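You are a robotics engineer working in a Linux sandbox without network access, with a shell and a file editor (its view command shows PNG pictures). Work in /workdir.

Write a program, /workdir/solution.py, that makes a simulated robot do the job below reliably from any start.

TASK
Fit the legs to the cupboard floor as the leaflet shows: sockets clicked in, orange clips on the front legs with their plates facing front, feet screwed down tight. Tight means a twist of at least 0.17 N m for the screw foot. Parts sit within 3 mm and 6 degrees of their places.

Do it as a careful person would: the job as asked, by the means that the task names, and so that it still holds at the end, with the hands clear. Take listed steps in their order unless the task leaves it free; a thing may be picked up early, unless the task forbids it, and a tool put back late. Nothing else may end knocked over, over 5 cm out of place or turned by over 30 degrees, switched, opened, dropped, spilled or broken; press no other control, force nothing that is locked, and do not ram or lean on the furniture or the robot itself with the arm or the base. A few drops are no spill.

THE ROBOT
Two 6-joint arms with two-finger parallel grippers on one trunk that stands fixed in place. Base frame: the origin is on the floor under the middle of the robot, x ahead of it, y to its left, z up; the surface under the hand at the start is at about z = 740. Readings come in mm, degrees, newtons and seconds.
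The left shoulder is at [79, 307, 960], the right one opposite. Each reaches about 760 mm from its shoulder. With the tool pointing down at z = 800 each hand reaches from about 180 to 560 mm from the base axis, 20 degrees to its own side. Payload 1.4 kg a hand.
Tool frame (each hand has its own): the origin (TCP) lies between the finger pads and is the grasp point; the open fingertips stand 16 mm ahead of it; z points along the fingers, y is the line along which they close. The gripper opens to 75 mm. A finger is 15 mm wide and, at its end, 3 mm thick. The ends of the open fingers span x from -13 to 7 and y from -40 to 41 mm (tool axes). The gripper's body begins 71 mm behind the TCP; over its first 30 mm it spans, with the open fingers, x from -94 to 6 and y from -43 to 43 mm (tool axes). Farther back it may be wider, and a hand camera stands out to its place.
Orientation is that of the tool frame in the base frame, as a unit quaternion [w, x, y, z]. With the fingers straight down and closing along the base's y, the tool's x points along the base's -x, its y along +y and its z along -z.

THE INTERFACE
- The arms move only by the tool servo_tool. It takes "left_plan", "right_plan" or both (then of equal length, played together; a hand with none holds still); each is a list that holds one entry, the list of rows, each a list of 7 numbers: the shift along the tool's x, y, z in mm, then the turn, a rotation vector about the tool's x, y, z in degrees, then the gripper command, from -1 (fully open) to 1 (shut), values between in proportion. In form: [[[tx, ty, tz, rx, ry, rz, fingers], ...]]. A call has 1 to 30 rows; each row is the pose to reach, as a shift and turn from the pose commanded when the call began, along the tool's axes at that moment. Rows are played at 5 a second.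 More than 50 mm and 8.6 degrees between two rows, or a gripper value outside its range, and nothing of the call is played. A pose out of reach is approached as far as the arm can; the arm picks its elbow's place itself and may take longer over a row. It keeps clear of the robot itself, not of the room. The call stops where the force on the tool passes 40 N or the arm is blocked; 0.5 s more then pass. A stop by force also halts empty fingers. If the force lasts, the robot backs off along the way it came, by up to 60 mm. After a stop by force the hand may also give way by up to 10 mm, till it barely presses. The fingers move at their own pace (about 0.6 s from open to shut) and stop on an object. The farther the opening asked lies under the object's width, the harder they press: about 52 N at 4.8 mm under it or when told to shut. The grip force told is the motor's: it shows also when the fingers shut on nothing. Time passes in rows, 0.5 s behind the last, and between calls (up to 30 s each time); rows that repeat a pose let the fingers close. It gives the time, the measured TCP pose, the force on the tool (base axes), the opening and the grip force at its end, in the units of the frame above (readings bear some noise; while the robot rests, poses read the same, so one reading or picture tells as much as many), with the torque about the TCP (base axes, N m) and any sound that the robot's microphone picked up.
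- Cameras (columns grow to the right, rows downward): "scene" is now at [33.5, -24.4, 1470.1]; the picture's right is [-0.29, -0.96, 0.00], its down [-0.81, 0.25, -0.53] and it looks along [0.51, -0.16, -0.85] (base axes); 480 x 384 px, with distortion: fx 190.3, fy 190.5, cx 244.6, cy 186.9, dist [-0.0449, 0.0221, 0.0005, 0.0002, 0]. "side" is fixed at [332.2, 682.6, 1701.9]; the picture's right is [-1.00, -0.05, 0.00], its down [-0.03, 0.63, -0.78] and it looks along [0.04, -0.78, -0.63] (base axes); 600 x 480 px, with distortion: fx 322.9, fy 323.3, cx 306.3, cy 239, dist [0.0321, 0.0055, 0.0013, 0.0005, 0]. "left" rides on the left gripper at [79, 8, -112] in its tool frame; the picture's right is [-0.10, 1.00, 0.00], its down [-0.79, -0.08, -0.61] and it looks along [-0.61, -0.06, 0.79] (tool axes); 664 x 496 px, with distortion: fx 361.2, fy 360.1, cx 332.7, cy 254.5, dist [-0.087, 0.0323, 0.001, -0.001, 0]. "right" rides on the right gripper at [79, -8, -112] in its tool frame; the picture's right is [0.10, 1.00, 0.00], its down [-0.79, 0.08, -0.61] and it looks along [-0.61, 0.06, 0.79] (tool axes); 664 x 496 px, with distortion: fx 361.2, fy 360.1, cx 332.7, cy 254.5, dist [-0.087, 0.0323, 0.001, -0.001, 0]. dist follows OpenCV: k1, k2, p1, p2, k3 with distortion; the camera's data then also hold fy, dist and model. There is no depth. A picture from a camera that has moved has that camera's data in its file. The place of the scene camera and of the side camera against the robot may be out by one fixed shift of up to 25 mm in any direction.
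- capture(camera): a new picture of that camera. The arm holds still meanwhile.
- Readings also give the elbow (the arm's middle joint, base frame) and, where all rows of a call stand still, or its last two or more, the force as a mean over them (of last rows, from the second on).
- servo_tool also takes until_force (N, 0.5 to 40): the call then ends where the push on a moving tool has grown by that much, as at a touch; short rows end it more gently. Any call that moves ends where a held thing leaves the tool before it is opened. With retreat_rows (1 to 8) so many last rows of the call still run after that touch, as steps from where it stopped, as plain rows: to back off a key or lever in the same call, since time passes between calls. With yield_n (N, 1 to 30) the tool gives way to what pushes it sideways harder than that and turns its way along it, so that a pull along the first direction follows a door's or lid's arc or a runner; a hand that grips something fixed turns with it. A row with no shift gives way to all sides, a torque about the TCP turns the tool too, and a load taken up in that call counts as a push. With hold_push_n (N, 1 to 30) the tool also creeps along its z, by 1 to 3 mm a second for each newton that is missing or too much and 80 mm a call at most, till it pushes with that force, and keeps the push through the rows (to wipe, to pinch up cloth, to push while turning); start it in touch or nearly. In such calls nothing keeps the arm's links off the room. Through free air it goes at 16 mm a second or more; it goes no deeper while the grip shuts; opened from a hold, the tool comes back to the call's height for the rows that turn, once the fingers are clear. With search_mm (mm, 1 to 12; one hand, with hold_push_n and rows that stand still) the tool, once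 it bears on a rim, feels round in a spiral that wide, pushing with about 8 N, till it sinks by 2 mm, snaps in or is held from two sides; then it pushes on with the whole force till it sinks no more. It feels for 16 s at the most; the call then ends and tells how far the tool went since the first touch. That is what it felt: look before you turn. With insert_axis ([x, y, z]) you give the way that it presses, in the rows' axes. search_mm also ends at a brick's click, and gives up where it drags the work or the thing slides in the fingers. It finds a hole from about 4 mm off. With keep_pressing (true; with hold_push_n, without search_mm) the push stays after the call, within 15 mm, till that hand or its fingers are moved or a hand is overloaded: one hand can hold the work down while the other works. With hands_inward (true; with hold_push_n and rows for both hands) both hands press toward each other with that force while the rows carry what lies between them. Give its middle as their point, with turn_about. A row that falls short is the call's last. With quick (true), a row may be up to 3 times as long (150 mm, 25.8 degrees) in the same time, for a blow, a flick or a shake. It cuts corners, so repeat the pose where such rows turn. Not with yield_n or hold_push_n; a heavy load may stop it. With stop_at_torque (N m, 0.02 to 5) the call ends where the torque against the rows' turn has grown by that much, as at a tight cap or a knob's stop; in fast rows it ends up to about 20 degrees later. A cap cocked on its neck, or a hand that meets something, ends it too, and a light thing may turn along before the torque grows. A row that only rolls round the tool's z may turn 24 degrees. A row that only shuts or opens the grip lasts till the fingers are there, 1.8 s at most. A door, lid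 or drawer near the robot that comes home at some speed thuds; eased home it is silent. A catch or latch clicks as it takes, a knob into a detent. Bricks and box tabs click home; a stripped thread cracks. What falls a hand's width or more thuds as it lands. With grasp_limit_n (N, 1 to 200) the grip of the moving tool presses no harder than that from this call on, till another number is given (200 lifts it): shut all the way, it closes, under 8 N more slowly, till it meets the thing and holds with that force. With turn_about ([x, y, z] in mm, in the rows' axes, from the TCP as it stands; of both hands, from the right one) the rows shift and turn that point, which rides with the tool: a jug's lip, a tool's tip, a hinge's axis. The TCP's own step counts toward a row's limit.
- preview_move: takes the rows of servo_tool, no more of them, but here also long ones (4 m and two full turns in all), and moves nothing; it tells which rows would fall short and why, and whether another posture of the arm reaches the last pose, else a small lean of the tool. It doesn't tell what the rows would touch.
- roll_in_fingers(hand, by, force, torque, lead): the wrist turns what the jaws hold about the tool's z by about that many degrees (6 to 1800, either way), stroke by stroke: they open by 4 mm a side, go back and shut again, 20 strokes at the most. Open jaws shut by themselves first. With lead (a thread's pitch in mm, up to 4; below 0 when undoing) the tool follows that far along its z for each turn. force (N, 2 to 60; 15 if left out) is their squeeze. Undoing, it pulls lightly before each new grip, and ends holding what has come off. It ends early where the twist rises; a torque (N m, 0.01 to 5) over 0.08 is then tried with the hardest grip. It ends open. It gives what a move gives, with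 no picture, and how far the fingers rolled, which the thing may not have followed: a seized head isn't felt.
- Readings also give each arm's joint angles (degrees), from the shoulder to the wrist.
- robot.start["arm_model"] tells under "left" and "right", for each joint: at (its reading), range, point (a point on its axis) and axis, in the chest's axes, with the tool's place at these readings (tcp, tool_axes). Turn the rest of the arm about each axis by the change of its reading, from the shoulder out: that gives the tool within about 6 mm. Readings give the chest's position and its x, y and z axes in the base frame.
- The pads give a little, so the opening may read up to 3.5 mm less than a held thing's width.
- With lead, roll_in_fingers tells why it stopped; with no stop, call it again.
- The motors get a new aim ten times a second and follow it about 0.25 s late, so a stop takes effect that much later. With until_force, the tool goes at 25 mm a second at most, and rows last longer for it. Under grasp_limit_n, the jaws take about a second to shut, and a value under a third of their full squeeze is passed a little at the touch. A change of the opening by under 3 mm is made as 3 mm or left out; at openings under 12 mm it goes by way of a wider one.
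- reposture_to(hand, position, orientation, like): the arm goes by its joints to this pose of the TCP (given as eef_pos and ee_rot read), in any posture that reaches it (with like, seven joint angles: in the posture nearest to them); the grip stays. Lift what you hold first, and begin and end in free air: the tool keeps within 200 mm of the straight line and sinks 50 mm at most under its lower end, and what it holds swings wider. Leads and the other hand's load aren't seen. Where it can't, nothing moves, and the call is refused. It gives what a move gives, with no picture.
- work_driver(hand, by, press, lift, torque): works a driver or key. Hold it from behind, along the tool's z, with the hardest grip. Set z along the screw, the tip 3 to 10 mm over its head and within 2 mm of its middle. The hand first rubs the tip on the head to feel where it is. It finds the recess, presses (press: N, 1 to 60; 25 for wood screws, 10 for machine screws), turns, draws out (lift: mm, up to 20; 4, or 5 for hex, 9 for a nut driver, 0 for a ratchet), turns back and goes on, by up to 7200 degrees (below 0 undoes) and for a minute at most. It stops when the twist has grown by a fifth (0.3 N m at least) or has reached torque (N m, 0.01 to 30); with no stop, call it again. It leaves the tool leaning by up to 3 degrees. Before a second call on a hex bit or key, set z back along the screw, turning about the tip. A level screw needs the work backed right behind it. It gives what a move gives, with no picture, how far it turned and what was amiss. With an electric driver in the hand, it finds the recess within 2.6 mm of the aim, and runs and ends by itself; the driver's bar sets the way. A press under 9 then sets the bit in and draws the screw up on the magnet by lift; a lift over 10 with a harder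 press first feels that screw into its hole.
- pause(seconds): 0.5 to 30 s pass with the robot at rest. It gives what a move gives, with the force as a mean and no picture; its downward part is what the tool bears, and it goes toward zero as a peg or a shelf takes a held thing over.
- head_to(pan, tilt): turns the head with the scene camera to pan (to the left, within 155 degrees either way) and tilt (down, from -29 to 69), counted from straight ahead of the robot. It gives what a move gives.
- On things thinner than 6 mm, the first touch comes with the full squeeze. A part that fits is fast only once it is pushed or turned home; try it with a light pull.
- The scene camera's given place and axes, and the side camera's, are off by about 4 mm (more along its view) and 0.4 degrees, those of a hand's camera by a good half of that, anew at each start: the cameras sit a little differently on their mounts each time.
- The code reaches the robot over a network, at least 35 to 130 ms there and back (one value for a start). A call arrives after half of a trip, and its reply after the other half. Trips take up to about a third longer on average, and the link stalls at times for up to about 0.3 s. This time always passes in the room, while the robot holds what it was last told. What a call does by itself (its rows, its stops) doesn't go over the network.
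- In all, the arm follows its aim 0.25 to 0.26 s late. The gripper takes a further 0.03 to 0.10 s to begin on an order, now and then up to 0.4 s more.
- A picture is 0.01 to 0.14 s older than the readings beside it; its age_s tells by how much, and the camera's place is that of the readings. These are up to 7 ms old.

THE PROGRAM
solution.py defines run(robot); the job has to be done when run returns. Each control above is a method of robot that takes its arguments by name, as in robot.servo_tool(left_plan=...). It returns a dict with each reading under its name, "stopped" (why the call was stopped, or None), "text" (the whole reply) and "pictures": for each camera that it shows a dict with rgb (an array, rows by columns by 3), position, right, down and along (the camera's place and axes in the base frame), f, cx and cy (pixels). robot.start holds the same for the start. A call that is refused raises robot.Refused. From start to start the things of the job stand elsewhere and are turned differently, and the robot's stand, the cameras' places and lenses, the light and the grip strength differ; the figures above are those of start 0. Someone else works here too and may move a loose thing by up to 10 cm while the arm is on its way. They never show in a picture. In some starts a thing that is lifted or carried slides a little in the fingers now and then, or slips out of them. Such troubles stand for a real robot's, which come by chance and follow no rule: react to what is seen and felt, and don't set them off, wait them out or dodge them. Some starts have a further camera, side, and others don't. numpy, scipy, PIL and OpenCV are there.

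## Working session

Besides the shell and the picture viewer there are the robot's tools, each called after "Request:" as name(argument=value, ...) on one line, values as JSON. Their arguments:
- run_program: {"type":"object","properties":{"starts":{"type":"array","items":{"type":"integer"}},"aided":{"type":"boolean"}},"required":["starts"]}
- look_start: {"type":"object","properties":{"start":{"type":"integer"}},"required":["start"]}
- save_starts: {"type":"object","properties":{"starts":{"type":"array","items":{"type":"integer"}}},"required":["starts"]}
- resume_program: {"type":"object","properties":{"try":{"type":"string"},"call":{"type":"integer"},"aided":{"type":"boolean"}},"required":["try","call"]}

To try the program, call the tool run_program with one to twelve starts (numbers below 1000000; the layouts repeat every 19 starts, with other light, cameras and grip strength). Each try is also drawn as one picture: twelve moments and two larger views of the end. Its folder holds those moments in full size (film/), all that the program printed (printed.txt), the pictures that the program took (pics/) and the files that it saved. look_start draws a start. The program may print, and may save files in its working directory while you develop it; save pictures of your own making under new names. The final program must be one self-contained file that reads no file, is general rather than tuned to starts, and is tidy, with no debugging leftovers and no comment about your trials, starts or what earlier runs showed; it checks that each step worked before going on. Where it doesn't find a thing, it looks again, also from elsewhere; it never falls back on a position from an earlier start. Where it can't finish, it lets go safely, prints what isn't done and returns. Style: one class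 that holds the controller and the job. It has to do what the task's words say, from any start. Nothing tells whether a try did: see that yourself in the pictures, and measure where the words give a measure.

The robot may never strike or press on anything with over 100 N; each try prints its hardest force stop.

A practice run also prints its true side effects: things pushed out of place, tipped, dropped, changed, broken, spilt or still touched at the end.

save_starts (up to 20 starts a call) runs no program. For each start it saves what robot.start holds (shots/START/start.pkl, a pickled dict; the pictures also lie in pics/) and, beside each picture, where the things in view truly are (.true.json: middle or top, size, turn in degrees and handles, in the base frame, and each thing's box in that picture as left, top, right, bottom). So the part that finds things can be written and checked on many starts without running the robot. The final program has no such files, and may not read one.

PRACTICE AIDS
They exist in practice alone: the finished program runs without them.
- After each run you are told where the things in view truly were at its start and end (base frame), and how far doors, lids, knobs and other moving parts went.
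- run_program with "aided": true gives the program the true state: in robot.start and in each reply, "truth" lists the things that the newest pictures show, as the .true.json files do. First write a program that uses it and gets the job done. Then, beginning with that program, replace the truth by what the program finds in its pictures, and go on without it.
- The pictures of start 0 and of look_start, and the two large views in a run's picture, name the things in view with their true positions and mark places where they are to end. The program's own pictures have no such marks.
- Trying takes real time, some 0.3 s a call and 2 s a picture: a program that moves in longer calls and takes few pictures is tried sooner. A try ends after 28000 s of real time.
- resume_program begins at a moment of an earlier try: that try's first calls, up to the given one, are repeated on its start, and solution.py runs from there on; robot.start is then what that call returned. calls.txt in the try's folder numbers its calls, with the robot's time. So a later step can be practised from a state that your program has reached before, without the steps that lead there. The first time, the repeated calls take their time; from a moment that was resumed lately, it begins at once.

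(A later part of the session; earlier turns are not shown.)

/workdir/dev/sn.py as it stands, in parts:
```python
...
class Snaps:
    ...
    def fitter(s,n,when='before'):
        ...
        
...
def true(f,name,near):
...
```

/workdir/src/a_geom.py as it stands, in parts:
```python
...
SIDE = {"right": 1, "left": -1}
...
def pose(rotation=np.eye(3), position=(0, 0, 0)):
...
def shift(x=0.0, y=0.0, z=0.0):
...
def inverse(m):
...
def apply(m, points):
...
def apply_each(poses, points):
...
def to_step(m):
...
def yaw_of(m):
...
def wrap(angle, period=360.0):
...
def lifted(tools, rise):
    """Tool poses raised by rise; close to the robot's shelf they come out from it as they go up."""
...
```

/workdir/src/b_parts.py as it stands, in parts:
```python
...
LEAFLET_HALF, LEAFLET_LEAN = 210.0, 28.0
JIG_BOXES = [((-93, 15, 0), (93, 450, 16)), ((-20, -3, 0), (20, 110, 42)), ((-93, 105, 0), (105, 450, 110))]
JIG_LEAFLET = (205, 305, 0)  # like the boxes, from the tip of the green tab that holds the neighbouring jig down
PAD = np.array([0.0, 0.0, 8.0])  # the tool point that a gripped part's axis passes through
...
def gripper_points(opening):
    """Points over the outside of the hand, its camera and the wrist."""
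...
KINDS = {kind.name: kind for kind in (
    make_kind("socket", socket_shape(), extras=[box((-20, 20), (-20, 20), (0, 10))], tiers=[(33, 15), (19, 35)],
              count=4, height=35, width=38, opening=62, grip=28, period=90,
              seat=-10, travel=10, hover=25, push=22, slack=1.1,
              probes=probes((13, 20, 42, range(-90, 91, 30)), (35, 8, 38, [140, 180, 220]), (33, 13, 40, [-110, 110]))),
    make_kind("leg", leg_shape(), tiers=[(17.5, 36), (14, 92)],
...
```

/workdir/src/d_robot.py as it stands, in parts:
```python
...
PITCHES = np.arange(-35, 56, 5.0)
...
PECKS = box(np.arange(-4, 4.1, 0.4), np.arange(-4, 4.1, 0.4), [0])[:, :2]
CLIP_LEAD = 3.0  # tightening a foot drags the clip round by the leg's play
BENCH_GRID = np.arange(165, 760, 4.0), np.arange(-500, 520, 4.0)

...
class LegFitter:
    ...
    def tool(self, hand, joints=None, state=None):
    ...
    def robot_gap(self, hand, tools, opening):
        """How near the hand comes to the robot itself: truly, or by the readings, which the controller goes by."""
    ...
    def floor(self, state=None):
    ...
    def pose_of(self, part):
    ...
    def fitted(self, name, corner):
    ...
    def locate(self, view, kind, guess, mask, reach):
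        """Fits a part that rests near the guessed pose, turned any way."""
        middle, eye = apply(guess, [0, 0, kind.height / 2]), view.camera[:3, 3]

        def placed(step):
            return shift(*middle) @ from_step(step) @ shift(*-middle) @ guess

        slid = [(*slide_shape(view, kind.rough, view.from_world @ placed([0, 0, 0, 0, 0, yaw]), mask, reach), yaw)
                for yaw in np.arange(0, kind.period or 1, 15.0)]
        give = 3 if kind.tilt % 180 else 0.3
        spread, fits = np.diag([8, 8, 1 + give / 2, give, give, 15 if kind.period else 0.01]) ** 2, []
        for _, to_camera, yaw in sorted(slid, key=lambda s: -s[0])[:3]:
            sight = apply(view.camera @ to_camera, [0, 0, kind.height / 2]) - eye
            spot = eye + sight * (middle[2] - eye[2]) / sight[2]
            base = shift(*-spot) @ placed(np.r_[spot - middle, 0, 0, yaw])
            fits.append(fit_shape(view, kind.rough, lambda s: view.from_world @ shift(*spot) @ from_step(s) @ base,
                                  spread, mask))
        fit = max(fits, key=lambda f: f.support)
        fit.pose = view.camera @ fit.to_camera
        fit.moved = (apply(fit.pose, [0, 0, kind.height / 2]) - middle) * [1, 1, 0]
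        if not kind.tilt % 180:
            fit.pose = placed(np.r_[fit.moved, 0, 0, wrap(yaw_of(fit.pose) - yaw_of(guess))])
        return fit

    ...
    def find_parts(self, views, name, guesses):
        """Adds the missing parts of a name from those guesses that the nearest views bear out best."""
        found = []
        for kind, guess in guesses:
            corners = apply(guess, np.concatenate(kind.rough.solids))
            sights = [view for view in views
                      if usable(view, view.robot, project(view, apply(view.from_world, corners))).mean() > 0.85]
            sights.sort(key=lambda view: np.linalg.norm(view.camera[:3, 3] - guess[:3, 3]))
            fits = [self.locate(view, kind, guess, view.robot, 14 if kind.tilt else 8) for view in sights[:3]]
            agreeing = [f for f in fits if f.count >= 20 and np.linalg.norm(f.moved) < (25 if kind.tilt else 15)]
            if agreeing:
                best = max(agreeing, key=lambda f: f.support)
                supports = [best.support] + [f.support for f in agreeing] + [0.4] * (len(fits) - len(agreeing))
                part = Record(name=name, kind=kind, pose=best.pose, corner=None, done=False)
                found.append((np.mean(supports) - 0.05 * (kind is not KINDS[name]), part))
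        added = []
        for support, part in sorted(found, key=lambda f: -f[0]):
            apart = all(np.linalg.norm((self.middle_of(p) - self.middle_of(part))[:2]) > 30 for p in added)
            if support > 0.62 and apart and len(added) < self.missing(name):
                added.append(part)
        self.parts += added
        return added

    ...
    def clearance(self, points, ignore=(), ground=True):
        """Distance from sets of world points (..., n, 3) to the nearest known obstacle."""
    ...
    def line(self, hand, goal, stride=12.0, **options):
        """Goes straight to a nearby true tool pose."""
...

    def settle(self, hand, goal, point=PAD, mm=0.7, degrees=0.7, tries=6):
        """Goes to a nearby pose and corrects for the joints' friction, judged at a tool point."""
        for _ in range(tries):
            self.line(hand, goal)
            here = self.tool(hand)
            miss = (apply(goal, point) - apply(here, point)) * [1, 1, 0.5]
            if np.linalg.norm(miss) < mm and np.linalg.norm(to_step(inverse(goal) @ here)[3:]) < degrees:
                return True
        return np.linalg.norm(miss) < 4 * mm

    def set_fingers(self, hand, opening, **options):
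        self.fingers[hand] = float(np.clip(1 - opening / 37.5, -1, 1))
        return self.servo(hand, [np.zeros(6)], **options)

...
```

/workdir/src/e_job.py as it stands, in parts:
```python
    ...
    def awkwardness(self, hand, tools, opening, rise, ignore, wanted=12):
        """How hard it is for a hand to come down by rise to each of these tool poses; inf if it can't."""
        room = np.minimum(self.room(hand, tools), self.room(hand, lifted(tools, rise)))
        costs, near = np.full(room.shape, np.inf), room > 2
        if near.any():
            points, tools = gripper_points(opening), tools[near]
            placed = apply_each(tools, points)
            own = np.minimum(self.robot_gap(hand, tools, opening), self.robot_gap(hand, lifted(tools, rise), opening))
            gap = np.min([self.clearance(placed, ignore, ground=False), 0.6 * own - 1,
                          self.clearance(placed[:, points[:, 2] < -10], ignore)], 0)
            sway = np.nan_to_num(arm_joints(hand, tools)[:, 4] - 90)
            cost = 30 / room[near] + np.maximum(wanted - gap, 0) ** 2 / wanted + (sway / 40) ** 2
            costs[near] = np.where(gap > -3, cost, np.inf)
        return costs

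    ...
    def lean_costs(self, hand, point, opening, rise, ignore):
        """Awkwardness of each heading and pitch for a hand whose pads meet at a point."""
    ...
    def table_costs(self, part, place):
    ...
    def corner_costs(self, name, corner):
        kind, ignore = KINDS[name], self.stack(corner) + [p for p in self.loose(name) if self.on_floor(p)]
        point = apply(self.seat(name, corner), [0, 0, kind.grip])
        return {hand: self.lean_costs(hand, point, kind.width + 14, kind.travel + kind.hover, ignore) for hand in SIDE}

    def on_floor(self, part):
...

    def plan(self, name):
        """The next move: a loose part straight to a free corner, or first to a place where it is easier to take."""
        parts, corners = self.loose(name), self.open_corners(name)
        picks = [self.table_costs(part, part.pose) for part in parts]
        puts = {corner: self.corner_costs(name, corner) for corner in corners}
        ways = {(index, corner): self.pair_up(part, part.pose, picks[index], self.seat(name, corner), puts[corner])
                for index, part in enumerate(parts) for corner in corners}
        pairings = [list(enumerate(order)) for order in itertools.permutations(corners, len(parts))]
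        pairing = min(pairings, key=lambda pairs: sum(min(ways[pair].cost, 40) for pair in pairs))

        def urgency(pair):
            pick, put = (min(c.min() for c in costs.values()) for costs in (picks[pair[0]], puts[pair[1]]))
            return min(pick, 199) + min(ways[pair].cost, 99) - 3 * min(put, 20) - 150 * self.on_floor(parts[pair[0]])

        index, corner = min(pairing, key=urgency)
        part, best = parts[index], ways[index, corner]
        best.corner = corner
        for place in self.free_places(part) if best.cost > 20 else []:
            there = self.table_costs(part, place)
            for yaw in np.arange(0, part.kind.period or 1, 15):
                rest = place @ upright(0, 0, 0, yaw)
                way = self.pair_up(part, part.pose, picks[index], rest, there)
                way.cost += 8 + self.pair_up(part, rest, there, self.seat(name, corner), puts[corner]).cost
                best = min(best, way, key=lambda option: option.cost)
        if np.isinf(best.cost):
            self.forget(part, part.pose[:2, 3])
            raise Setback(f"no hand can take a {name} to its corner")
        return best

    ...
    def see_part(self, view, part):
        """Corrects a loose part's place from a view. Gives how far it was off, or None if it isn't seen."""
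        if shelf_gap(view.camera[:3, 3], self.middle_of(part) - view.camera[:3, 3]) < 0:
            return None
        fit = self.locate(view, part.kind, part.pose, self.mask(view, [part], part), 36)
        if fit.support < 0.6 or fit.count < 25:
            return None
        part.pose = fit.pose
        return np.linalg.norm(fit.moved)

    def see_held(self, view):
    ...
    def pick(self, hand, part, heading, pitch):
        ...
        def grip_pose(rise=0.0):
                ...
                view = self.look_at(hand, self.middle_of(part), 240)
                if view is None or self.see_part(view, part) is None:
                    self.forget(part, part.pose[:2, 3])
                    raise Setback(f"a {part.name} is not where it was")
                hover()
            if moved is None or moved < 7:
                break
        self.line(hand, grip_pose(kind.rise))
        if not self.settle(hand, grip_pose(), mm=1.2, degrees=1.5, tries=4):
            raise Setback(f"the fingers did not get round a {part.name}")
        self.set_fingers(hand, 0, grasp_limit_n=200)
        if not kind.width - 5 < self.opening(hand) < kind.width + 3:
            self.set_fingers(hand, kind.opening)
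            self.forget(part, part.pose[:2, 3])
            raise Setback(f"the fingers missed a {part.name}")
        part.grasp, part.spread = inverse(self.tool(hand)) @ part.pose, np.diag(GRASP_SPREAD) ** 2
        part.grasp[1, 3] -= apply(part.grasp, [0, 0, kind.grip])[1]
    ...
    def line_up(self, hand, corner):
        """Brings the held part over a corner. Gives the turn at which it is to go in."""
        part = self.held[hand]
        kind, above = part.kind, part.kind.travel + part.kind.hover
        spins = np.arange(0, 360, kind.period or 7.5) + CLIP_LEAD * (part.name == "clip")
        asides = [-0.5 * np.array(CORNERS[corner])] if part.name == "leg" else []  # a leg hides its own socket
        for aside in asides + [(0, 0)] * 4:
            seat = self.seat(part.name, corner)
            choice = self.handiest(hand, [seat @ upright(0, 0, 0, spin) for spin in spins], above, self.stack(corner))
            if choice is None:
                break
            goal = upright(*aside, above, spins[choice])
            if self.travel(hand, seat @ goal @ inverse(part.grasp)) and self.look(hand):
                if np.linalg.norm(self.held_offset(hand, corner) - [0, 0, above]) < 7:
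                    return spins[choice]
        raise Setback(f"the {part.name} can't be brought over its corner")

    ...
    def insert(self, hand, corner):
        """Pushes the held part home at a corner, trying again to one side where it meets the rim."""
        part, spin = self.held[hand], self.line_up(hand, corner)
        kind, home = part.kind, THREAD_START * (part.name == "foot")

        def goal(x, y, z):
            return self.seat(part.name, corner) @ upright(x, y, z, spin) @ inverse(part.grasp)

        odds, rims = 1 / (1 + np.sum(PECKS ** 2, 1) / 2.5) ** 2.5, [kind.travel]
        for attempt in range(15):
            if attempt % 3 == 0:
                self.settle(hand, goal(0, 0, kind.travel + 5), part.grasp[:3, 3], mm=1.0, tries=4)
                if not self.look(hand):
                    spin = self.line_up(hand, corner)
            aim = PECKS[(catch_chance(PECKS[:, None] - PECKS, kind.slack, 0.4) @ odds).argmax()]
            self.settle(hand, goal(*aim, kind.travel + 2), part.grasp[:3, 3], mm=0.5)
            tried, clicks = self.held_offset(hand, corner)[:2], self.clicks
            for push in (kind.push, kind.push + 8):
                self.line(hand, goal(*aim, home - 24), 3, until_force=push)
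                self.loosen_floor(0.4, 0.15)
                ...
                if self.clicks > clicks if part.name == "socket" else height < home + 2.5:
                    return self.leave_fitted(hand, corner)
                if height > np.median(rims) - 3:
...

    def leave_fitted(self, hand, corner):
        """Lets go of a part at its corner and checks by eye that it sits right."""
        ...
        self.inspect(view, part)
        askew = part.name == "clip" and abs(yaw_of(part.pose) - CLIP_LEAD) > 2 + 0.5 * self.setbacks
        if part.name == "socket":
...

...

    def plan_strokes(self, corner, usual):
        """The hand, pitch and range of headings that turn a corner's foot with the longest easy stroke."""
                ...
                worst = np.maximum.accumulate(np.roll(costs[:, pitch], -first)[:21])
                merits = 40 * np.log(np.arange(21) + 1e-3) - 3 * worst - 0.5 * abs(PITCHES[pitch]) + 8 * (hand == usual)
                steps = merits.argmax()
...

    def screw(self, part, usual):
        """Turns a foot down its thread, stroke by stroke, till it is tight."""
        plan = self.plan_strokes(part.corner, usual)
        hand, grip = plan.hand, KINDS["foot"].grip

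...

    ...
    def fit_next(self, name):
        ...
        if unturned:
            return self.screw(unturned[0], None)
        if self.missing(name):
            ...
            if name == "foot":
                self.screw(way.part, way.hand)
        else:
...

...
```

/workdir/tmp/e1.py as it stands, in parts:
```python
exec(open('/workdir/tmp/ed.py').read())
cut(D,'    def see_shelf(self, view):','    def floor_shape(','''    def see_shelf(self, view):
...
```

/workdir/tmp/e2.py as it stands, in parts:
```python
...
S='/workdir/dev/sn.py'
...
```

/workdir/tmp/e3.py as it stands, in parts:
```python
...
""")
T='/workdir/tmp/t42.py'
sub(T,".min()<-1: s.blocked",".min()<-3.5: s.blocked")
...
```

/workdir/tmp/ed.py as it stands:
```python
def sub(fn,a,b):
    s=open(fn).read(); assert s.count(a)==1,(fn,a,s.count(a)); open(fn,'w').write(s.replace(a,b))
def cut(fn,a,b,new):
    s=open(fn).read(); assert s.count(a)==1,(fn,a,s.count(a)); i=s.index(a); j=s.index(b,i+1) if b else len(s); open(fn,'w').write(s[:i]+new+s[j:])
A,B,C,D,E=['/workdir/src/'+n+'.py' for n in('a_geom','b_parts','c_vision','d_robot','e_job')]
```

```bash
cd /workdir; cat > tmp/t58.py <<'E'
exec(open('/workdir/dev/sn.py').read())
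run=int(sys.argv[1]); c=int(sys.argv[3]); S=Snaps(run,sys.argv[2]); last=None
for n,r in S.R.items():
    f=S.fitter(n,'after'); fl=true(f,'floor',np.zeros(3)); p=f.fitted('clip',c)
    if fl is None or p is None: continue
    M=f.pose_of(p)[:3,3]+[0,0,8]; t=true(f,'clip',M)
    if t is None or np.linalg.norm(t['centre']-M)>20: continue
    T=f.tool(r['hand'],r['joints']); L=inverse(f.floor())@T
    s=(int(wrap(t['yaw']-fl['yaw'],90)),t['centre'][2],r['hand'],(apply(L,PAD)/10).round().tolist()[:2])
    ft=f.fitted('foot',c)
    if s!=last: print(n,s,'footz',None if ft is None else round(ft.pose[2,3],1),'floor',fl['centre'],fl['yaw'])
    last=s
E
python3 tmp/t58.py 19 38 1; grep -E "STROKES|PLAN (clip|foot)" runs/019_start38/log.txt;  python3 tmp/t58.py 19 20 1; grep -E "STROKES|PLAN (clip|foot)" runs/019_start20/log.txt
```

```text
76 (4, 807.0, 'right', [11.0, -7.0]) footz None floor [455.0, -125.0, 749.0] -9.0
77 (4, 807.0, 'left', [0.0, 40.0]) footz None floor [455.0, -125.0, 749.0] -9.0
79 (4, 807.0, 'left', [-11.0, 8.0]) footz None floor [455.0, -125.0, 749.0] -9.0
80 (4, 807.0, 'left', [-11.0, 9.0]) footz None floor [455.0, -125.0, 749.0] -9.0
82 (4, 807.0, 'left', [-11.0, 8.0]) footz None floor [455.0, -125.0, 749.0] -9.0
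83 (4, 807.0, 'left', [-10.0, 9.0]) footz None floor [455.0, -125.0, 749.0] -9.0
84 (4, 807.0, 'left', [-11.0, 9.0]) footz None floor [455.0, -125.0, 749.0] -9.0
85 (4, 807.0, 'left', [-10.0, 9.0]) footz None floor [455.0, -125.0, 749.0] -9.0
86 (4, 807.0, 'left', [-11.0, 9.0]) footz None floor [455.0, -125.0, 749.0] -9.0
87 (4, 807.0, 'left', [-10.0, 9.0]) footz None floor [455.0, -125.0, 749.0] -9.0
88 (4, 807.0, 'left', [-11.0, 9.0]) footz None floor [455.0, -125.0, 749.0] -9.0
89 (4, 807.0, 'left', [-10.0, 8.0]) footz None floor [455.0, -125.0, 749.0] -9.0
90 (4, 807.0, 'left', [-10.0, 9.0]) footz None floor [455.0, -125.0, 749.0] -9.0
91 (4, 807.0, 'left', [-11.0, 9.0]) footz None floor [455.0, -125.0, 749.0] -9.0
94 (4, 807.0, 'right', [-6.0, 27.0]) footz None floor [455.0, -125.0, 749.0] -9.0
96 (4, 807.0, 'right', [10.0, -7.0]) footz None floor [455.0, -125.0, 749.0] -9.0
97 (4, 807.0, 'right', [11.0, -8.0]) footz None floor [455.0, -125.0, 749.0] -9.0
98 (4, 807.0, 'right', [10.0, -8.0]) footz 16.6 floor [455.0, -125.0, 749.0] -9.0
100 (4, 807.0, 'right', [11.0, -7.0]) footz 15.5 floor [455.0, -125.0, 749.0] -9.0
101 (2, 807.0, 'right', [11.0, -8.0]) footz 14.1 floor [455.0, -125.0, 749.0] -9.0
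102 (1, 807.0, 'right', [10.0, -7.0]) footz 12.8 floor [455.0, -125.0, 749.0] -9.0
103 (0, 807.0, 'right', [11.0, -8.0]) footz 11.3 floor [455.0, -125.0, 749.0] -9.0
104 (-1, 807.0, 'right', [10.0, -7.0]) footz 9.8 floor [455.0, -125.0, 749.0] -9.0
105 (-1, 807.0, 'right', [11.0, -8.0]) footz 8.2 floor [455.0, -125.0, 749.0] -9.0
106 (-2, 807.0, 'right', [10.0, -8.0]) footz 6.6 floor [455.0, -125.0, 749.0] -9.0
107 (-1, 807.0, 'right', [10.0, -8.0]) footz 5.2 floor [455.0, -125.0, 749.0] -9.0
108 (-2, 807.0, 'right', [11.0, -7.0]) footz 3.6 floor [455.0, -125.0, 749.0] -9.0
109 (-2, 807.0, 'right', [11.0, -8.0]) footz 2.2 floor [455.0, -125.0, 749.0] -9.0
110 (-3, 807.0, 'right', [10.0, -8.0]) footz 0.8 floor [455.0, -125.0, 749.0] -9.0
111 (-4, 807.0, 'right', [11.0, -8.0]) footz -0.4 floor [455.0, -125.0, 749.0] -9.0
112 (-5, 807.0, 'left', [5.0, 29.0]) footz 0.0 floor [455.0, -125.0, 749.0] -9.0
113 (-5, 807.0, 'left', [4.0, 30.0]) footz 0.0 floor [455.0, -125.0, 749.0] -9.0
114 (-5, 807.0, 'left', [-11.0, -7.0]) footz 0.0 floor [455.0, -125.0, 749.0] -9.0
117 (-5, 807.0, 'right', [-11.0, -8.0]) footz 0.0 floor [455.0, -125.0, 749.0] -9.0
119 (-5, 807.0, 'right', [-10.0, -8.0]) footz 0.0 floor [455.0, -125.0, 749.0] -9.0
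120 (-5, 807.0, 'right', [-11.0, -7.0]) footz 0.0 floor [455.0, -125.0, 749.0] -9.0
121 (-5, 807.0, 'right', [-10.0, -7.0]) footz 0.0 floor [455.0, -125.0, 749.0] -9.0
122 (-5, 807.0, 'right', [-11.0, -7.0]) footz 0.0 floor [455.0, -125.0, 749.0] -9.0
124 (-5, 807.0, 'right', [-10.0, -7.0]) footz 0.0 floor [455.0, -125.0, 749.0] -9.0
125 (-5, 807.0, 'right', [-11.0, -7.0]) footz 0.0 floor [455.0, -125.0, 749.0] -9.0
126 (-5, 807.0, 'right', [-11.0, -8.0]) footz 0.0 floor [455.0, -125.0, 749.0] -9.0
127 (-5, 807.0, 'right', [-11.0, -7.0]) footz 0.0 floor [455.0, -125.0, 749.0] -9.0
128 (-5, 807.0, 'right', [-10.0, -8.0]) footz 0.0 floor [455.0, -125.0, 749.0] -9.0
129 (-5, 807.0, 'left', [20.0, 26.0]) footz 0.0 floor [455.0, -125.0, 749.0] -9.0
131 (-5, 807.0, 'left', [10.0, 9.0]) footz 0.0 floor [455.0, -125.0, 749.0] -9.0
132 (-5, 807.0, 'left', [10.0, 8.0]) footz 0.0 floor [455.0, -125.0, 749.0] -9.0
133 (-5, 807.0, 'left', [10.0, 9.0]) footz 0.0 floor [455.0, -125.0, 749.0] -9.0
134 (-5, 807.0, 'right', [11.0, 8.0]) footz 0.0 floor [455.0, -125.0, 749.0] -9.0
135 (-5, 807.0, 'right', [11.0, 9.0]) footz 0.0 floor [455.0, -125.0, 749.0] -9.0
137 (-5, 807.0, 'right', [11.0, 8.0]) footz 0.0 floor [455.0, -125.0, 749.0] -9.0
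138 (-5, 807.0, 'right', [11.0, 9.0]) footz 0.0 floor [455.0, -125.0, 749.0] -9.0
139 (-5, 807.0, 'right', [11.0, 8.0]) footz 0.0 floor [455.0, -125.0, 749.0] -9.0
140 (-5, 807.0, 'right', [11.0, 9.0]) footz 0.0 floor [455.0, -125.0, 749.0] -9.0
142 (-5, 807.0, 'right', [11.0, 8.0]) footz 0.0 floor [455.0, -125.0, 749.0] -9.0
143 (-5, 807.0, 'right', [10.0, 9.0]) footz 0.0 floor [455.0, -125.0, 749.0] -9.0
144 (-5, 807.0, 'right', [11.0, 8.0]) footz 0.0 floor [455.0, -125.0, 749.0] -9.0
145 (-5, 807.0, 'right', [10.0, 9.0]) footz 0.0 floor [455.0, -125.0, 749.0] -9.0
146 (-5, 807.0, 'right', [11.0, 9.0]) footz 0.0 floor [455.0, -125.0, 749.0] -9.0
147 (-5, 807.0, 'right', [11.0, 8.0]) footz 0.0 floor [455.0, -125.0, 749.0] -9.0
148 (-5, 807.0, 'right', [11.0, 9.0]) footz 0.0 floor [455.0, -125.0, 749.0] -9.0
149 (-5, 807.0, 'right', [10.0, 9.0]) footz 0.0 floor [455.0, -125.0, 749.0] -9.0
150 (-5, 807.0, 'right', [10.0, 8.0]) footz 0.0 floor [455.0, -125.0, 749.0] -9.0
PLAN clip [ 441.1 -423. ] right -45.0 20.0 -> 0 cost 1.5 0.9s
PLAN clip [ 365.2 -406.2] right 0.0 20.0 -> 1 cost 2.7 0.4s
PLAN foot [509.4 266.5] left -7.5 25.0 -> 2 cost 1.3 1.4s
STROKES (2, 'left') left 5.0 7.5 -142.5
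PLAN foot [430.7 152.4] right 52.5 35.0 -> 1 cost 2.6 0.8s
STROKES (1, 'right') right 20.0 75.0 -60.0
PLAN foot [536.7 158.3] left -15.0 30.0 -> 0 cost 2.5 0.5s
STROKES (0, 'left') right 0.0 75.0 -75.0
PLAN foot [684.   98.6] left -15.0 50.0 -> 3 cost 6.6 0.1s
STROKES (3, 'left') right 40.0 75.0 -22.5
72 (4, 807.0, 'right', [11.0, -7.0]) footz None floor [357.0, 87.0, 749.0] -13.0
73 (4, 807.0, 'right', [-1.0, -27.0]) footz None floor [357.0, 87.0, 749.0] -13.0
74 (4, 807.0, 'right', [-1.0, -28.0]) footz None floor [357.0, 87.0, 749.0] -13.0
75 (4, 807.0, 'right', [-11.0, -7.0]) footz None floor [357.0, 87.0, 749.0] -13.0
76 (4, 807.0, 'right', [-10.0, -8.0]) footz None floor [357.0, 87.0, 749.0] -13.0
78 (4, 807.0, 'left', [1.0, 33.0]) footz None floor [357.0, 87.0, 749.0] -13.0
80 (4, 807.0, 'left', [10.0, 8.0]) footz None floor [357.0, 87.0, 749.0] -13.0
81 (4, 807.0, 'left', [10.0, 9.0]) footz None floor [357.0, 87.0, 749.0] -13.0
82 (4, 807.0, 'left', [11.0, 9.0]) footz None floor [357.0, 87.0, 749.0] -13.0
83 (4, 807.0, 'left', [10.0, 8.0]) footz None floor [357.0, 87.0, 749.0] -13.0
84 (4, 807.0, 'left', [11.0, 9.0]) footz None floor [357.0, 87.0, 749.0] -13.0
85 (4, 807.0, 'left', [10.0, 9.0]) footz None floor [357.0, 87.0, 749.0] -13.0
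86 (4, 807.0, 'left', [10.0, 8.0]) footz None floor [357.0, 87.0, 749.0] -13.0
87 (4, 807.0, 'left', [11.0, 9.0]) footz None floor [357.0, 87.0, 749.0] -13.0
88 (4, 807.0, 'left', [11.0, 8.0]) footz None floor [357.0, 87.0, 749.0] -13.0
89 (4, 807.0, 'left', [10.0, 9.0]) footz None floor [357.0, 87.0, 749.0] -13.0
90 (4, 807.0, 'left', [10.0, 8.0]) footz None floor [357.0, 87.0, 749.0] -13.0
92 (4, 807.0, 'left', [10.0, 9.0]) footz None floor [357.0, 87.0, 749.0] -13.0
93 (4, 807.0, 'left', [11.0, 9.0]) footz None floor [357.0, 87.0, 749.0] -13.0
94 (4, 807.0, 'left', [10.0, 8.0]) footz None floor [357.0, 87.0, 749.0] -13.0
95 (4, 807.0, 'left', [15.0, 35.0]) footz None floor [357.0, 87.0, 749.0] -13.0
97 (4, 807.0, 'left', [10.0, -7.0]) footz None floor [357.0, 87.0, 749.0] -13.0
100 (4, 807.0, 'left', [11.0, -8.0]) footz 17.3 floor [357.0, 87.0, 749.0] -13.0
102 (3, 807.0, 'left', [11.0, -8.0]) footz 15.5 floor [357.0, 87.0, 749.0] -13.0
103 (3, 807.0, 'left', [10.0, -8.0]) footz 14.2 floor [357.0, 87.0, 749.0] -13.0
104 (1, 807.0, 'left', [11.0, -7.0]) footz 12.6 floor [357.0, 87.0, 749.0] -13.0
105 (1, 807.0, 'left', [10.0, -8.0]) footz 10.4 floor [357.0, 87.0, 749.0] -13.0
106 (0, 807.0, 'left', [10.0, -7.0]) footz 9.0 floor [357.0, 87.0, 749.0] -13.0
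107 (0, 807.0, 'left', [11.0, -8.0]) footz 6.8 floor [357.0, 87.0, 749.0] -13.0
108 (-1, 807.0, 'left', [10.0, -8.0]) footz 5.5 floor [357.0, 87.0, 749.0] -13.0
109 (-3, 807.0, 'left', [10.0, -8.0]) footz 4.1 floor [357.0, 87.0, 749.0] -13.0
110 (-4, 807.0, 'left', [10.0, -8.0]) footz 2.1 floor [357.0, 87.0, 749.0] -13.0
111 (-3, 807.0, 'left', [10.0, -8.0]) footz 1.2 floor [357.0, 87.0, 749.0] -13.0
112 (-4, 807.0, 'left', [-8.0, 30.0]) footz 1.1 floor [357.0, 87.0, 749.0] -13.0
114 (-4, 807.0, 'left', [-11.0, -7.0]) footz 1.1 floor [357.0, 87.0, 749.0] -13.0
117 (-4, 807.0, 'left', [-10.0, -8.0]) footz 1.1 floor [357.0, 87.0, 749.0] -13.0
118 (-4, 807.0, 'left', [-11.0, -7.0]) footz 1.1 floor [357.0, 87.0, 749.0] -13.0
119 (-4, 807.0, 'left', [-10.0, -7.0]) footz 1.1 floor [357.0, 87.0, 749.0] -13.0
120 (-4, 807.0, 'left', [-11.0, -7.0]) footz 1.1 floor [357.0, 87.0, 749.0] -13.0
121 (-4, 807.0, 'left', [-10.0, -8.0]) footz 1.1 floor [357.0, 87.0, 749.0] -13.0
122 (-4, 807.0, 'left', [-10.0, -7.0]) footz 1.1 floor [357.0, 87.0, 749.0] -13.0
123 (-4, 807.0, 'left', [-10.0, -8.0]) footz 1.1 floor [357.0, 87.0, 749.0] -13.0
124 (-4, 807.0, 'left', [-11.0, -7.0]) footz 1.1 floor [357.0, 87.0, 749.0] -13.0
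125 (-4, 807.0, 'left', [-10.0, -7.0]) footz 1.1 floor [357.0, 87.0, 749.0] -13.0
126 (-4, 807.0, 'left', [-10.0, -8.0]) footz 1.1 floor [357.0, 87.0, 749.0] -13.0
127 (-4, 807.0, 'left', [-11.0, -8.0]) footz 1.1 floor [357.0, 87.0, 749.0] -13.0
129 (-4, 807.0, 'left', [-19.0, 27.0]) footz 1.1 floor [357.0, 87.0, 749.0] -13.0
131 (-4, 807.0, 'left', [-11.0, 9.0]) footz 1.1 floor [357.0, 87.0, 749.0] -13.0
133 (-4, 807.0, 'left', [-11.0, 8.0]) footz 1.1 floor [357.0, 87.0, 749.0] -13.0
134 (-4, 807.0, 'left', [-10.0, 8.0]) footz 1.1 floor [357.0, 87.0, 749.0] -13.0
135 (-4, 807.0, 'left', [-11.0, 9.0]) footz 1.1 floor [357.0, 87.0, 749.0] -13.0
136 (-4, 807.0, 'left', [-10.0, 9.0]) footz 1.1 floor [357.0, 87.0, 749.0] -13.0
137 (-4, 807.0, 'left', [-11.0, 8.0]) footz 1.1 floor [357.0, 87.0, 749.0] -13.0
138 (-4, 807.0, 'left', [-11.0, 9.0]) footz 1.1 floor [357.0, 87.0, 749.0] -13.0
139 (-4, 807.0, 'left', [-10.0, 8.0]) footz 1.1 floor [357.0, 87.0, 749.0] -13.0
140 (-4, 807.0, 'left', [-11.0, 8.0]) footz 1.1 floor [357.0, 87.0, 749.0] -13.0
141 (-4, 807.0, 'left', [-10.0, 9.0]) footz 1.1 floor [357.0, 87.0, 749.0] -13.0
144 (-4, 807.0, 'left', [-10.0, 8.0]) footz 1.1 floor [357.0, 87.0, 749.0] -13.0
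PLAN clip [ 405.1 -181.7] right -60.0 20.0 -> 1 cost 2.1 1.3s
PLAN clip [ 286.  -177.8] right 0.0 0.0 -> 0 cost 6.3 0.7s
PLAN foot [441.  406.8] left 15.0 20.0 -> 3 cost 1.2 1.8s
STROKES (3, 'left') left 5.0 52.5 -97.5
PLAN foot [582.1 401.5] left 22.5 25.0 -> 1 cost 1.6 1.4s
STROKES (1, 'left') left 20.0 37.5 -112.5
PLAN foot [338.2 396.6] left 22.5 15.0 -> 0 cost 1.4 1.2s
STROKES (0, 'left') left 0.0 37.5 -112.5
PLAN foot [227.9 398.5] left -22.5 0.0 -> 2 cost 3.8 0.6s
STROKES (2, 'left') left 0.0 45.0 -105.0
```

```bash
cd /workdir; cat > tmp/t59.py <<'E'
import re,glob,sys,os
rows=[]
for d in sorted(glob.glob('/workdir/runs/0*_start*')):
    if not os.path.exists(d+'/log.txt') or int(d.split('/')[-1][:3])<int(sys.argv[1]): continue
    T=open(d+'/log.txt').read()
    for c in (0,1):
        a=re.findall(r"INSPECT p\d+ clip %d .*true \(\[.*?\], (-?[\d.]+), \d+\) (-?[\d.]+)"%c,T)
        s=re.findall(r"STROKES \(%d, .*?\) (\w+) (\S+) (\S+) (\S+)"%c,T)
        e=re.findall(r"SCREWED %d .*'leg', \(\[.*?\], (-?[\d.]+), \d+\).*'clip', \(\[.*?\], (-?[\d.]+), \d+\).*'floor', \(\[.*?\], (-?[\d.]+), "%c,T)
        if a and s and e:
            w=lambda x:(x+45)%90-45
            y0=w(float(a[-1][0])-float(a[-1][1])); y1=w(float(e[-1][1])-float(e[-1][2]))
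            rows.append((float(s[-1][1]),d.split('/')[-1],c,s[-1][0][0],s[-1][2],s[-1][3],y0,y1,y1-y0,w(float(e[-1][0])-float(e[-1][2]))))
for r in sorted(rows): print(*r)
E
python3 tmp/t59.py 10
```

```text
0.0 016_start11 0 r 90.0 -60.0 2.0 -1.0 -3.0 -2.0
0.0 016_start13 0 l 7.5 -142.5 2.0 -1.0 -3.0 -2.0
0.0 016_start13 1 r 82.5 -67.5 1.0 -1.0 -2.0 -2.0
0.0 016_start16 0 l 30.0 -120.0 -1.0 -4.0 -3.0 -1.0
0.0 016_start16 1 r 82.5 -67.5 2.0 -3.0 -5.0 -1.0
0.0 016_start2 0 l 45.0 -105.0 2.0 -1.0 -3.0 0.0
0.0 016_start8 1 l 45.0 -90.0 2.0 1.0 -1.0 -1.0
0.0 018_start20 0 l -7.5 -157.5 3.0 0.0 -3.0 -1.0
0.0 018_start21 0 l -7.5 -157.5 2.0 0.0 -2.0 -1.0
0.0 018_start21 1 r 97.5 -52.5 3.0 -1.0 -4.0 -1.0
0.0 018_start23 0 l 15.0 -135.0 3.0 -1.0 -4.0 -1.0
0.0 018_start24 0 l 7.5 -142.5 3.0 0.0 -3.0 -2.0
0.0 018_start24 1 r 97.5 -52.5 3.0 0.0 -3.0 -1.0
0.0 018_start27 0 l 60.0 -90.0 2.0 -2.0 -4.0 -2.0
0.0 018_start27 1 l -22.5 -172.5 2.0 -1.0 -3.0 -2.0
0.0 019_start20 0 l 37.5 -112.5 3.0 0.0 -3.0 -1.0
0.0 019_start21 0 l -7.5 -157.5 3.0 1.0 -2.0 -2.0
0.0 019_start21 1 r 97.5 -52.5 3.0 -1.0 -4.0 -2.0
0.0 019_start23 0 l 15.0 -135.0 3.0 -1.0 -4.0 -2.0
0.0 019_start38 0 r 75.0 -75.0 3.0 2.0 -1.0 -1.0
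0.0 019_start47 0 l 7.5 -142.5 3.0 0.0 -3.0 -2.0
0.0 019_start47 1 r 75.0 -75.0 3.0 -1.0 -4.0 -1.0
5.0 018_start23 1 l 15.0 -135.0 3.0 0.0 -3.0 -1.0
5.0 019_start23 1 l 15.0 -135.0 3.0 0.0 -3.0 -1.0
15.0 018_start20 1 l 37.5 -112.5 3.0 -3.0 -6.0 -1.0
20.0 019_start20 1 l 37.5 -112.5 4.0 -4.0 -8.0 -1.0
20.0 019_start38 1 r 75.0 -60.0 4.0 -5.0 -9.0 -1.0
45.0 016_start11 1 r 82.5 -30.0 2.0 -3.0 -5.0 0.0
```

```bash
cd /workdir; cat tmp/t3.py; cat tmp/t42.py | head -70
```

```text
exec(open('/workdir/dev/off.py').read())
import json
NAMES={'leg socket':'socket','cabinet leg':'leg','plinth clip':'clip','screw foot':'foot'}
def scene(st):
    S=pickle.load(open(f'/workdir/shots/{st}/start.pkl','rb'))
    things={}
    for fn in glob.glob(f'/workdir/shots/{st}/pics/*.true.json'):
        for x in json.load(open(fn))['things']: things[x['name'],tuple(x['centre'])]=x
    f=LegFitter(Record(start=S))
    for x in things.values():
        if x['name']=='cupboard floor': f.state[FLOOR_STATE]=x['centre'][0],x['centre'][1],x['yaw']
        if 'legs leaflet' in x['name']: f.leaflets.append(upright(*x['centre'][:2],TABLE,x['yaw']+90)@shift(-96))
        if x['name'] in NAMES:
            n=NAMES[x['name']]
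            f.parts.append(Record(name=n,kind=KINDS[n],pose=upright(*x['centre'][:2],TABLE,x['yaw'])@shift(0,7*(n=='clip')),corner=None,grasp=None,done=False,tried=[]))
    f.floor_known=True
    k={1:(286,590),5:(286,490)}.get(st) or [x['centre'] for x in things.values() if 'knob' in x['name']][0]; f.jig=shift(k[0]-8,k[1]-141,TABLE); f.leaflets.append(f.jig@shift(*JIG_LEAFLET))
    J=[x for x in things.values() if 'jig' in x['name']]
    if J and '-v' in sys.argv: print(J)
    return f
if __name__=='__main__':
  for st in [int(a) for a in sys.argv[1:] if a[0]!='-']:
    f=scene(st); out=[]; t=time.time()
    pass
    for name in KINDS:
        o=name[0]+':'
        for k in range(9):
            if not f.loose(name): break
            try: w=f.plan(name)
            except Setback as e: o+=' FAIL'; break
            o+=f' {w.hand[0]}{w.pitch:.0f}>{w.corner}({w.cost:.0f})'
            if w.corner is None: w.part.pose=w.place
            else:
                w.part.corner=w.corner; w.part.pose=np.eye(4); w.part.done=True
                if name=='foot': p=f.plan_strokes(w.corner,w.hand); o+=f'[{p.hand[0]}{p.pitch:.0f} {p.start-p.end:.0f}]'
        out.append(o)
    print(st,f.state[FLOOR_STATE].round(),' | '.join(out),f'{time.time()-t:.0f}s',flush=True)
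# kinematic dry run of the job on true layouts
__name__='x'; exec(open('/workdir/tmp/t3.py').read())
class Fake:
    class Refused(Exception): pass
    def __init__(s,f): s.f=f; s.rows=0; s.calls=0; s.worst=[]; s.blocked=0
    def servo_tool(s,**k):
        f=s.f; h='left' if 'left_plan' in k else 'right'; rows=np.array(k[h+'_plan'][0]); o=f.reading(h); out=dict(stopped=None,heard=None); s.calls+=1
        assert 1<=len(rows)<=30,len(rows)
        last=np.eye(4); q=3 if k.get('quick') else 1
        for r in rows:
            m=from_step(r[:6]); d=to_step(inverse(last)@m); last=m
            roll=np.linalg.norm(d[3:5])<.01
            if np.linalg.norm(d[:3])>50*q or np.linalg.norm(d[3:])>8.6*q: print('  BIG ROW',d,k.keys())
            P=o@m; s.rows+=1; j=arm_joints(h,P)
            if np.isnan(j).any() or (j<JOINT_LOW-5).any() or (j>JOINT_HIGH+1).any(): print('  LIMIT',j)
            if to_robot(apply(P,gripper_points(f.widest(h)))).min()<-3.5: s.blocked+=1; continue
            f.now[h+'_eef_pos']=P[:3,3]; x,y,z,w=Rotation.from_matrix(P[:3,:3]).as_quat(); f.now[h+'_ee_rot']=[w,x,y,z]
            T=f.tool(h); pts=apply(T,f.load_points(h)); g=to_robot(pts).min()
            if g<3: s.worst.append((round(g),s.calls))
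            p=f.held[h]
            if 'until_force' in k:
                Q=T@p.grasp; gr=f.ground_height(Q[:3,3])
                c=min(range(4),key=lambda c:np.linalg.norm((f.seat(p.name,c)-Q)[:2,3])); near=np.linalg.norm((f.seat(p.name,c)-Q)[:2,3])<8
                low=f.seat(p.name,c)[2,3]+THREAD_START*(p.name=='foot') if near else gr
                if (Q[2,3] if near else apply(Q,np.concatenate(p.kind.solids))[:,2].min())<low+1: out.update(stopped='force',heard='click'); break
            if 'stop_at_torque' in k:
                ft=min((p for p in f.parts if p.name=='foot' and p.corner is not None),key=lambda p:np.linalg.norm((f.pose_of(p)-T)[:2,3]))
                if ft.pose[2,3]<.3: out.update(stopped='torque'); break
        w=37.5*(1-rows[-1,6]); T=f.tool(h)
        if f.held[h] is not None: w=max(w,f.held[h].kind.width)
        elif w<1:
            p=min(f.parts,key=lambda p:np.linalg.norm(apply(f.pose_of(p),[0,0,p.kind.grip])-apply(T,PAD))); w=p.kind.width
        out[h+'_gripper_width']=w
        return out
def dry(f,names=KINDS,verbose=False):
    f.robot=R=Fake(f); L=LegFitter
    def photograph(h): return Record(hand=h,eye=(f.tool(h)@f.mount[h])[:3,3])
    f.photograph=photograph; f.see_floor=lambda v:True; f.see_held=lambda v:None; f.see_part=lambda v,p:None if shelf_gap(v.eye,f.middle_of(p)-v.eye)<0 else 0.; f.inspect=lambda v,p:True
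    fg=f.forget
    def forget(p,near): print('  FORGET',p.name,p.pose[:3,3],yaw_of(p.pose).round(),'floor',f.state[54:],'jig',f.jig[:2,3],[(q.name,q.pose[:2,3]) for q in f.loose() if q is not p and np.linalg.norm((q.pose-p.pose)[:2,3])<90]); fg(p,near); f.setbacks=99
    f.forget=forget
    tr=f.travel
    def travel(h,g):
        r=tr(h,g)
        if not r: print('  TRAVEL FAILED',h,f.tool(h)[:3,3],g[:3,3])
        return r
    f.travel=travel
    for h in SIDE: f.park(h)
    t=time.time(); r=[all(f.fit_all(n) for n in names)]; f.free_hands(); r+=[f.park(h) for h in SIDE]
    return all(r),'calls',R.calls,'blocked',R.blocked,'near robot',sorted(R.worst)[:3],f'{time.time()-t:.0f}s'
if sys.argv[0].endswith('t42.py'):
  for st in map(int,sys.argv[1:]):
    f=scene(st%19); rng=np.random.default_rng(st)
    for h in SIDE: f.state[ARM_STATE[h]][:9]=np.r_[rng.normal(size=6)*[.3,.3,.3,.3,1,2],rng.uniform(-8,8,3)]
    if st>=100:
        for p in [f.parts[i] for i in rng.choice(len(f.parts),5,replace=False)]:
            for _ in range(100):
                a=rng.uniform(0,7); q=shift(*rng.uniform(40,100)*np.array([np.cos(a),np.sin(a),0]))@p.pose@upright(0,0,0,rng.uniform(-40,40)); r=p.kind.tiers[0][0]
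                if 178<q[0,3] and np.hypot(q[0,3]-60,abs(q[1,3])-300)<650 and f.clearance(q[None,:3,3]+[0,0,5],[p],ground=False)>r+8 and (f.ground_height(q[:3,3]+circle(r+8,0))==TABLE).all(): p.pose=q; break
    f.search=lambda n:0
    print(st,*dry(f),flush=True)
```

```bash
cd /workdir; cat > tmp/e2.py <<'E'
exec(open('/workdir/tmp/ed.py').read())
sub(B,"JIG_BOXES = [((-93, 15, 0), (93, 450, 16)), ((-20, -3, 0), (20, 110, 42)), ((-93, 105, 0), (105, 450, 110))]",
"""JIG_BOXES = [((-86, 17, 0), (86, 450, 28)), ((-15, -3, 0), (15, 20, 9)), ((-20, 20, 0), (8, 110, 48)),
             ((-60, 105, 0), (100, 450, 110))]""")
# settle gives up at a touch
cut(D,'    def settle(self','    def set_fingers','''    def settle(self, hand, goal, point=PAD, mm=0.7, degrees=0.7, tries=6, **options):
        """Goes to a nearby pose and corrects for the joints' friction, judged at a tool point."""
        for _ in range(tries):
            if not self.line(hand, goal, **options):
                return False
            here = self.tool(hand)
            miss = (apply(goal, point) - apply(here, point)) * [1, 1, 0.5]
            if np.linalg.norm(miss) < mm and np.linalg.norm(to_step(inverse(goal) @ here)[3:]) < degrees:
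                return True
        return np.linalg.norm(miss) < 3 * mm

''')
sub(E,"grip_pose(), mm=1.2, degrees=1.5, tries=4):","grip_pose(), mm=1.2, degrees=1.5, tries=4, until_force=16):")
cut(E,"            points, tools = gripper_points(opening), tools[near]","            sway =",'''            points, tools = gripper_points(opening), tools[near]
            tops = lifted(tools, rise)
            own = np.minimum(self.robot_gap(hand, tools, opening), self.robot_gap(hand, tops, opening))
            gaps = [0.6 * own - 1.5, self.clearance(apply_each(tools, points[points[:, 2] < -10]), ignore)]
            for share in (0, 0.35, 0.7, 1) if np.any(tops[:, 0, 3] > tools[:, 0, 3]) else (0,):
                gaps.append(self.clearance(apply_each(tools + share * (tops - tools), points), ignore, ground=False))
            gap = np.min(gaps, 0)
''')
# a leg's peg can't be seen from above
sub(E,"""        return {hand: self.lean_costs(hand, point, kind.width + 14, kind.travel + kind.hover, ignore) for hand in SIDE}
""","""        overhead = 25 * (name == "leg") * (PITCHES < -5)  # held like that, a leg hides its square peg from the camera
        return {hand: self.lean_costs(hand, point, kind.width + 14, kind.travel + kind.hover, ignore) + overhead
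                for hand in SIDE}
""")
sub(D,"""        if not kind.tilt % 180:
            fit.pose = placed""","""        fit.peg_hidden = kind is KINDS["leg"] and np.linalg.norm((eye - middle)[:2]) < 0.36 * (eye[2] - guess[2, 3])
        if not kind.tilt % 180:
            fit.pose = placed""")
sub(D,"best = max(agreeing, key=lambda f: f.support)","best = max(agreeing, key=lambda f: f.support - 0.15 * f.peg_hidden)")
sub(E,"""        part.pose = fit.pose
        return np.linalg.norm(fit.moved)
""","""        moved, spun = np.linalg.norm(fit.moved), abs(wrap(yaw_of(fit.pose) - yaw_of(part.pose), 90))
        part.pose = shift(*fit.moved) @ part.pose if fit.peg_hidden and moved < 7 and spun > 10 else fit.pose
        return moved
""")
# order of the moves
cut(E,"        def urgency(pair):","        part, best = parts[index]","        index, corner = pairing[self.first_of([(parts[index], corner) for index, corner in pairing])]\n")
sub(E,"    def plan(self, name):",'''    def effort(self, part, corner):
        """Roughly what it takes to pick a part up and to put one on a corner."""
        ends = self.table_costs(part, part.pose), self.corner_costs(part.name, corner)
        return sum(min(60, *(costs[hand].min() for hand in SIDE)) for costs in ends)

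    def first_of(self, moves):
        """Which move to make first: an easy one that is not in the way of the others, or that they would hinder."""
        efforts, harm = np.array([self.effort(*move) for move in moves]), np.zeros((len(moves), len(moves)))
        for i, j in itertools.permutations(range(len(moves)), 2):
            part, corner = moves[i]
            place, part.pose, part.corner = part.pose, np.eye(4), corner
            harm[i, j] = self.effort(*moves[j]) - efforts[j]
            part.pose, part.corner = place, None
        on_floor = np.array([self.on_floor(part) for part, _ in moves])
        return np.argmin((harm - harm.T).sum(1) + efforts ** 2 / 40 - 150 * on_floor)

    def plan(self, name):''')
# clips
sub(D,"CLIP_LEAD = 3.0  # tightening a foot drags the clip round by the leg's play\n","")
sub(E,"""        spins = np.arange(0, 360, kind.period or 7.5) + CLIP_LEAD * (part.name == "clip")
""","""        spins = np.arange(0, 360, kind.period or 7.5)
        if part.name == "clip":  # screwing the foot on will drag it back, the farther the more the hand leans
            spins = spins + 3 + min(abs(self.plan_strokes(corner).pitch), 20) / 10
""")
sub(E,"return self.leave_fitted(hand, corner)","return self.leave_fitted(hand, corner, spin)")
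sub(E,"def leave_fitted(self, hand, corner):","def leave_fitted(self, hand, corner, spin):")
sub(E,"- CLIP_LEAD) >","- spin) >")
sub(E,"def plan_strokes(self, corner, usual):","def plan_strokes(self, corner):")
sub(E," - 0.5 * abs(PITCHES[pitch]) + 8 * (hand == usual)"," - abs(PITCHES[pitch])")
sub(E,"def screw(self, part, usual):","def screw(self, part):")
sub(E,"self.plan_strokes(part.corner, usual)","self.plan_strokes(part.corner)")
sub(E,"self.screw(unturned[0], None)","self.screw(unturned[0])")
sub(E,"self.screw(way.part, way.hand)","self.screw(way.part)")
sub('/workdir/tmp/t3.py',"f.plan_strokes(w.corner,w.hand)","f.plan_strokes(w.corner)")
sub('/workdir/tmp/t42.py',"if 'until_force' in k:","if 'until_force' in k and p is not None:")
E
python3 tmp/e2.py; (python3 tmp/t3.py 0 1 2 3 4 5 6 7 8 9 > tmp/o1.txt &  python3 tmp/t3.py 10 11 12 13 14 15 16 17 18 > tmp/o2.txt; wait); cat tmp/o1.txt tmp/o2.txt
```

```text
Still running in the background as job /tmp/bash_jobs.1000/6a2a6876ab43 (pid 6154).
```

```bash
cd /workdir; cat tmp/o1.txt tmp/o2.txt; uptime; env | grep -i thread
```

```text
0 [ 453. -126.   -9.] s: l20>2(1) r25>1(1) r30>3(2) l30>0(3) | l: r20>2(1) r20>1(1) r15>0(2) r30>3(2) | c: r20>0(1) r20>1(3) | f: l30>0(2)[r0 150] l20>2(1)[r0 150] r30>1(3)[r15 142] l50>3(6)[r40 98] 62s
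1 [356.  87. -13.] s: l20>3(1) l20>1(1) l10>2(2) l-5>0(5) | l: l20>3(1) r20>1(1) r25>2(2) r-5>0(8) | c: r20>1(2) r-5>0(7) | f: l20>3(1)[l5 150] l15>0(1)[l0 150] l25>1(2)[r10 150] l0>2(4)[l0 150] 107s
2 [ 327. -108.  -86.] s: l20>2(1) r20>3(1) l25>1(2) l-5>0(4) | l: r15>3(1) r20>0(1) r25>2(1) r-5>1(15) | c: r15>0(2) r-10>1(5) | f: l20>2(1)[l5 150] r30>3(2)[r0 150] l30>1(3)[r0 150] l-10>0(6)[r0 150] 109s
3 [ 356. -118.  -88.] s: l20>0(1) r20>3(1) l20>2(1) r15>1(2) | l: r20>3(1) r15>0(1) r25>2(1) r10>1(2) | c: r15>0(2) r0>1(3) | f: l25>2(1)[r10 150] l20>0(1)[r0 150] r25>3(2)[r0 150] l45>1(5)[r0 150] 83s
4 [345.  35. -90.] s: l15>2(2) l25>3(1) l20>1(1) l-15>0(6) | l: l25>2(2) r20>0(1) r20>3(1) r10>1(2) | c: r20>0(2) r5>1(3) | f: l20>1(1)[r0 150] l25>3(2)[r5 150] l15>2(2)[l0 150] l-30>0(12)[l0 150] 96s
5 [345. -15. -90.] s: l25>3(2) l20>1(1) l15>2(2) l-5>0(4) | l: l30>2(2) r20>3(1) r20>0(1) r-5>1(17) | c: r20>0(2) r5>1(2) | f: l20>1(1)[r0 150] l20>2(2)[l0 150] l35>3(3)[r0 150] l-20>0(9)[l0 150] 100s
10 [417.  19. -91.] s: l20>1(1) l20>2(1) l15>0(2) l40>3(4) | l: r25>0(2) r15>1(1) l25>2(2) r30>3(2) | c: r25>0(3) r15>1(1) | f: l20>1(1)[r0 150] l25>2(1)[l10 150] l15>0(2)[l0 150] l40>3(4)[r15 142] 69s
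11 [453.  26.   7.] s: l20>0(1) l15>2(1) l25>3(2) r30>1(3) | l: r20>0(1) r20>2(1) l25>3(2) r35>1(3) | c: r15>0(2) r45>1(8) | f: l25>0(1)[r0 150] l15>2(2)[l0 150] l30>3(2)[l25 112] l40>1(4)[r40 98] 58s
12 [445. -69. -90.] s: l20>0(1) r20>3(1) l25>2(2) r0>1(3) | l: r20>0(1) r20>3(1) r35>2(3) r10>1(2) | c: r20>0(2) r15>1(2) | f: l20>0(1)[l0 150] r35>3(3)[r15 150] l30>2(2)[l30 105] l35>1(3)[r0 150] 70s
13 [429. -76. -92.] s: l20>0(1) r25>3(2) l25>2(2) r0>1(4) | l: r10>0(2) r20>3(1) r30>2(2) r10>1(2) | c: r20>0(2) r0>1(4) | f: l30>1(2)[r0 150] l20>0(1)[l0 150] l25>2(2)[l30 105] r30>3(6)[r5 150] 75s
14 [367.  -9. -84.] s: l20>2(1) l20>1(1) r30>3(2) l-5>0(4) | l: r10>0(2) r20>3(2) r30>2(2) r-5>1(16) | c: r15>0(2) r-10>1(7) | f: l20>2(1)[l0 150] l35>3(3)[r5 150] l20>1(2)[r0 150] l-20>0(8)[l0 150] 99s
15 [420.  -8. -89.] s: l20>2(1) l15>0(1) l30>1(2) r25>3(2) | l: r20>0(1) r15>1(1) r25>3(1) l30>2(3) | c: r20>1(1) r20>0(2) | f: l25>1(1)[r0 150] l15>0(1)[l0 150] l40>3(4)[r10 150] l20>2(2)[l15 150] 70s
16 [480.  24. -93.] s: l20>1(1) l15>0(1) l25>2(2) l40>3(4) | l: r20>1(1) r30>0(2) l30>2(3) r30>3(2) | c: r20>1(1) r35>0(5) | f: l25>1(2)[r0 150] l15>0(2)[l0 150] l30>2(2)[l35 112] l45>3(5)[r35 105] 47s
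17 [319.  -8. -85.] s: l25>3(2) l20>1(1) l15>2(1) l-5>0(4) | l: r15>0(2) r20>3(1) r25>2(2) r10>1(2) | c: r15>0(2) r-5>1(4) | f: l20>2(1)[l0 150] l30>3(2)[r0 150] l25>1(2)[r0 150] l0>0(4)[l0 150] 90s
 02:54:42 up  5:25,  0 users,  load average: 2.00, 1.78, 1.16
```

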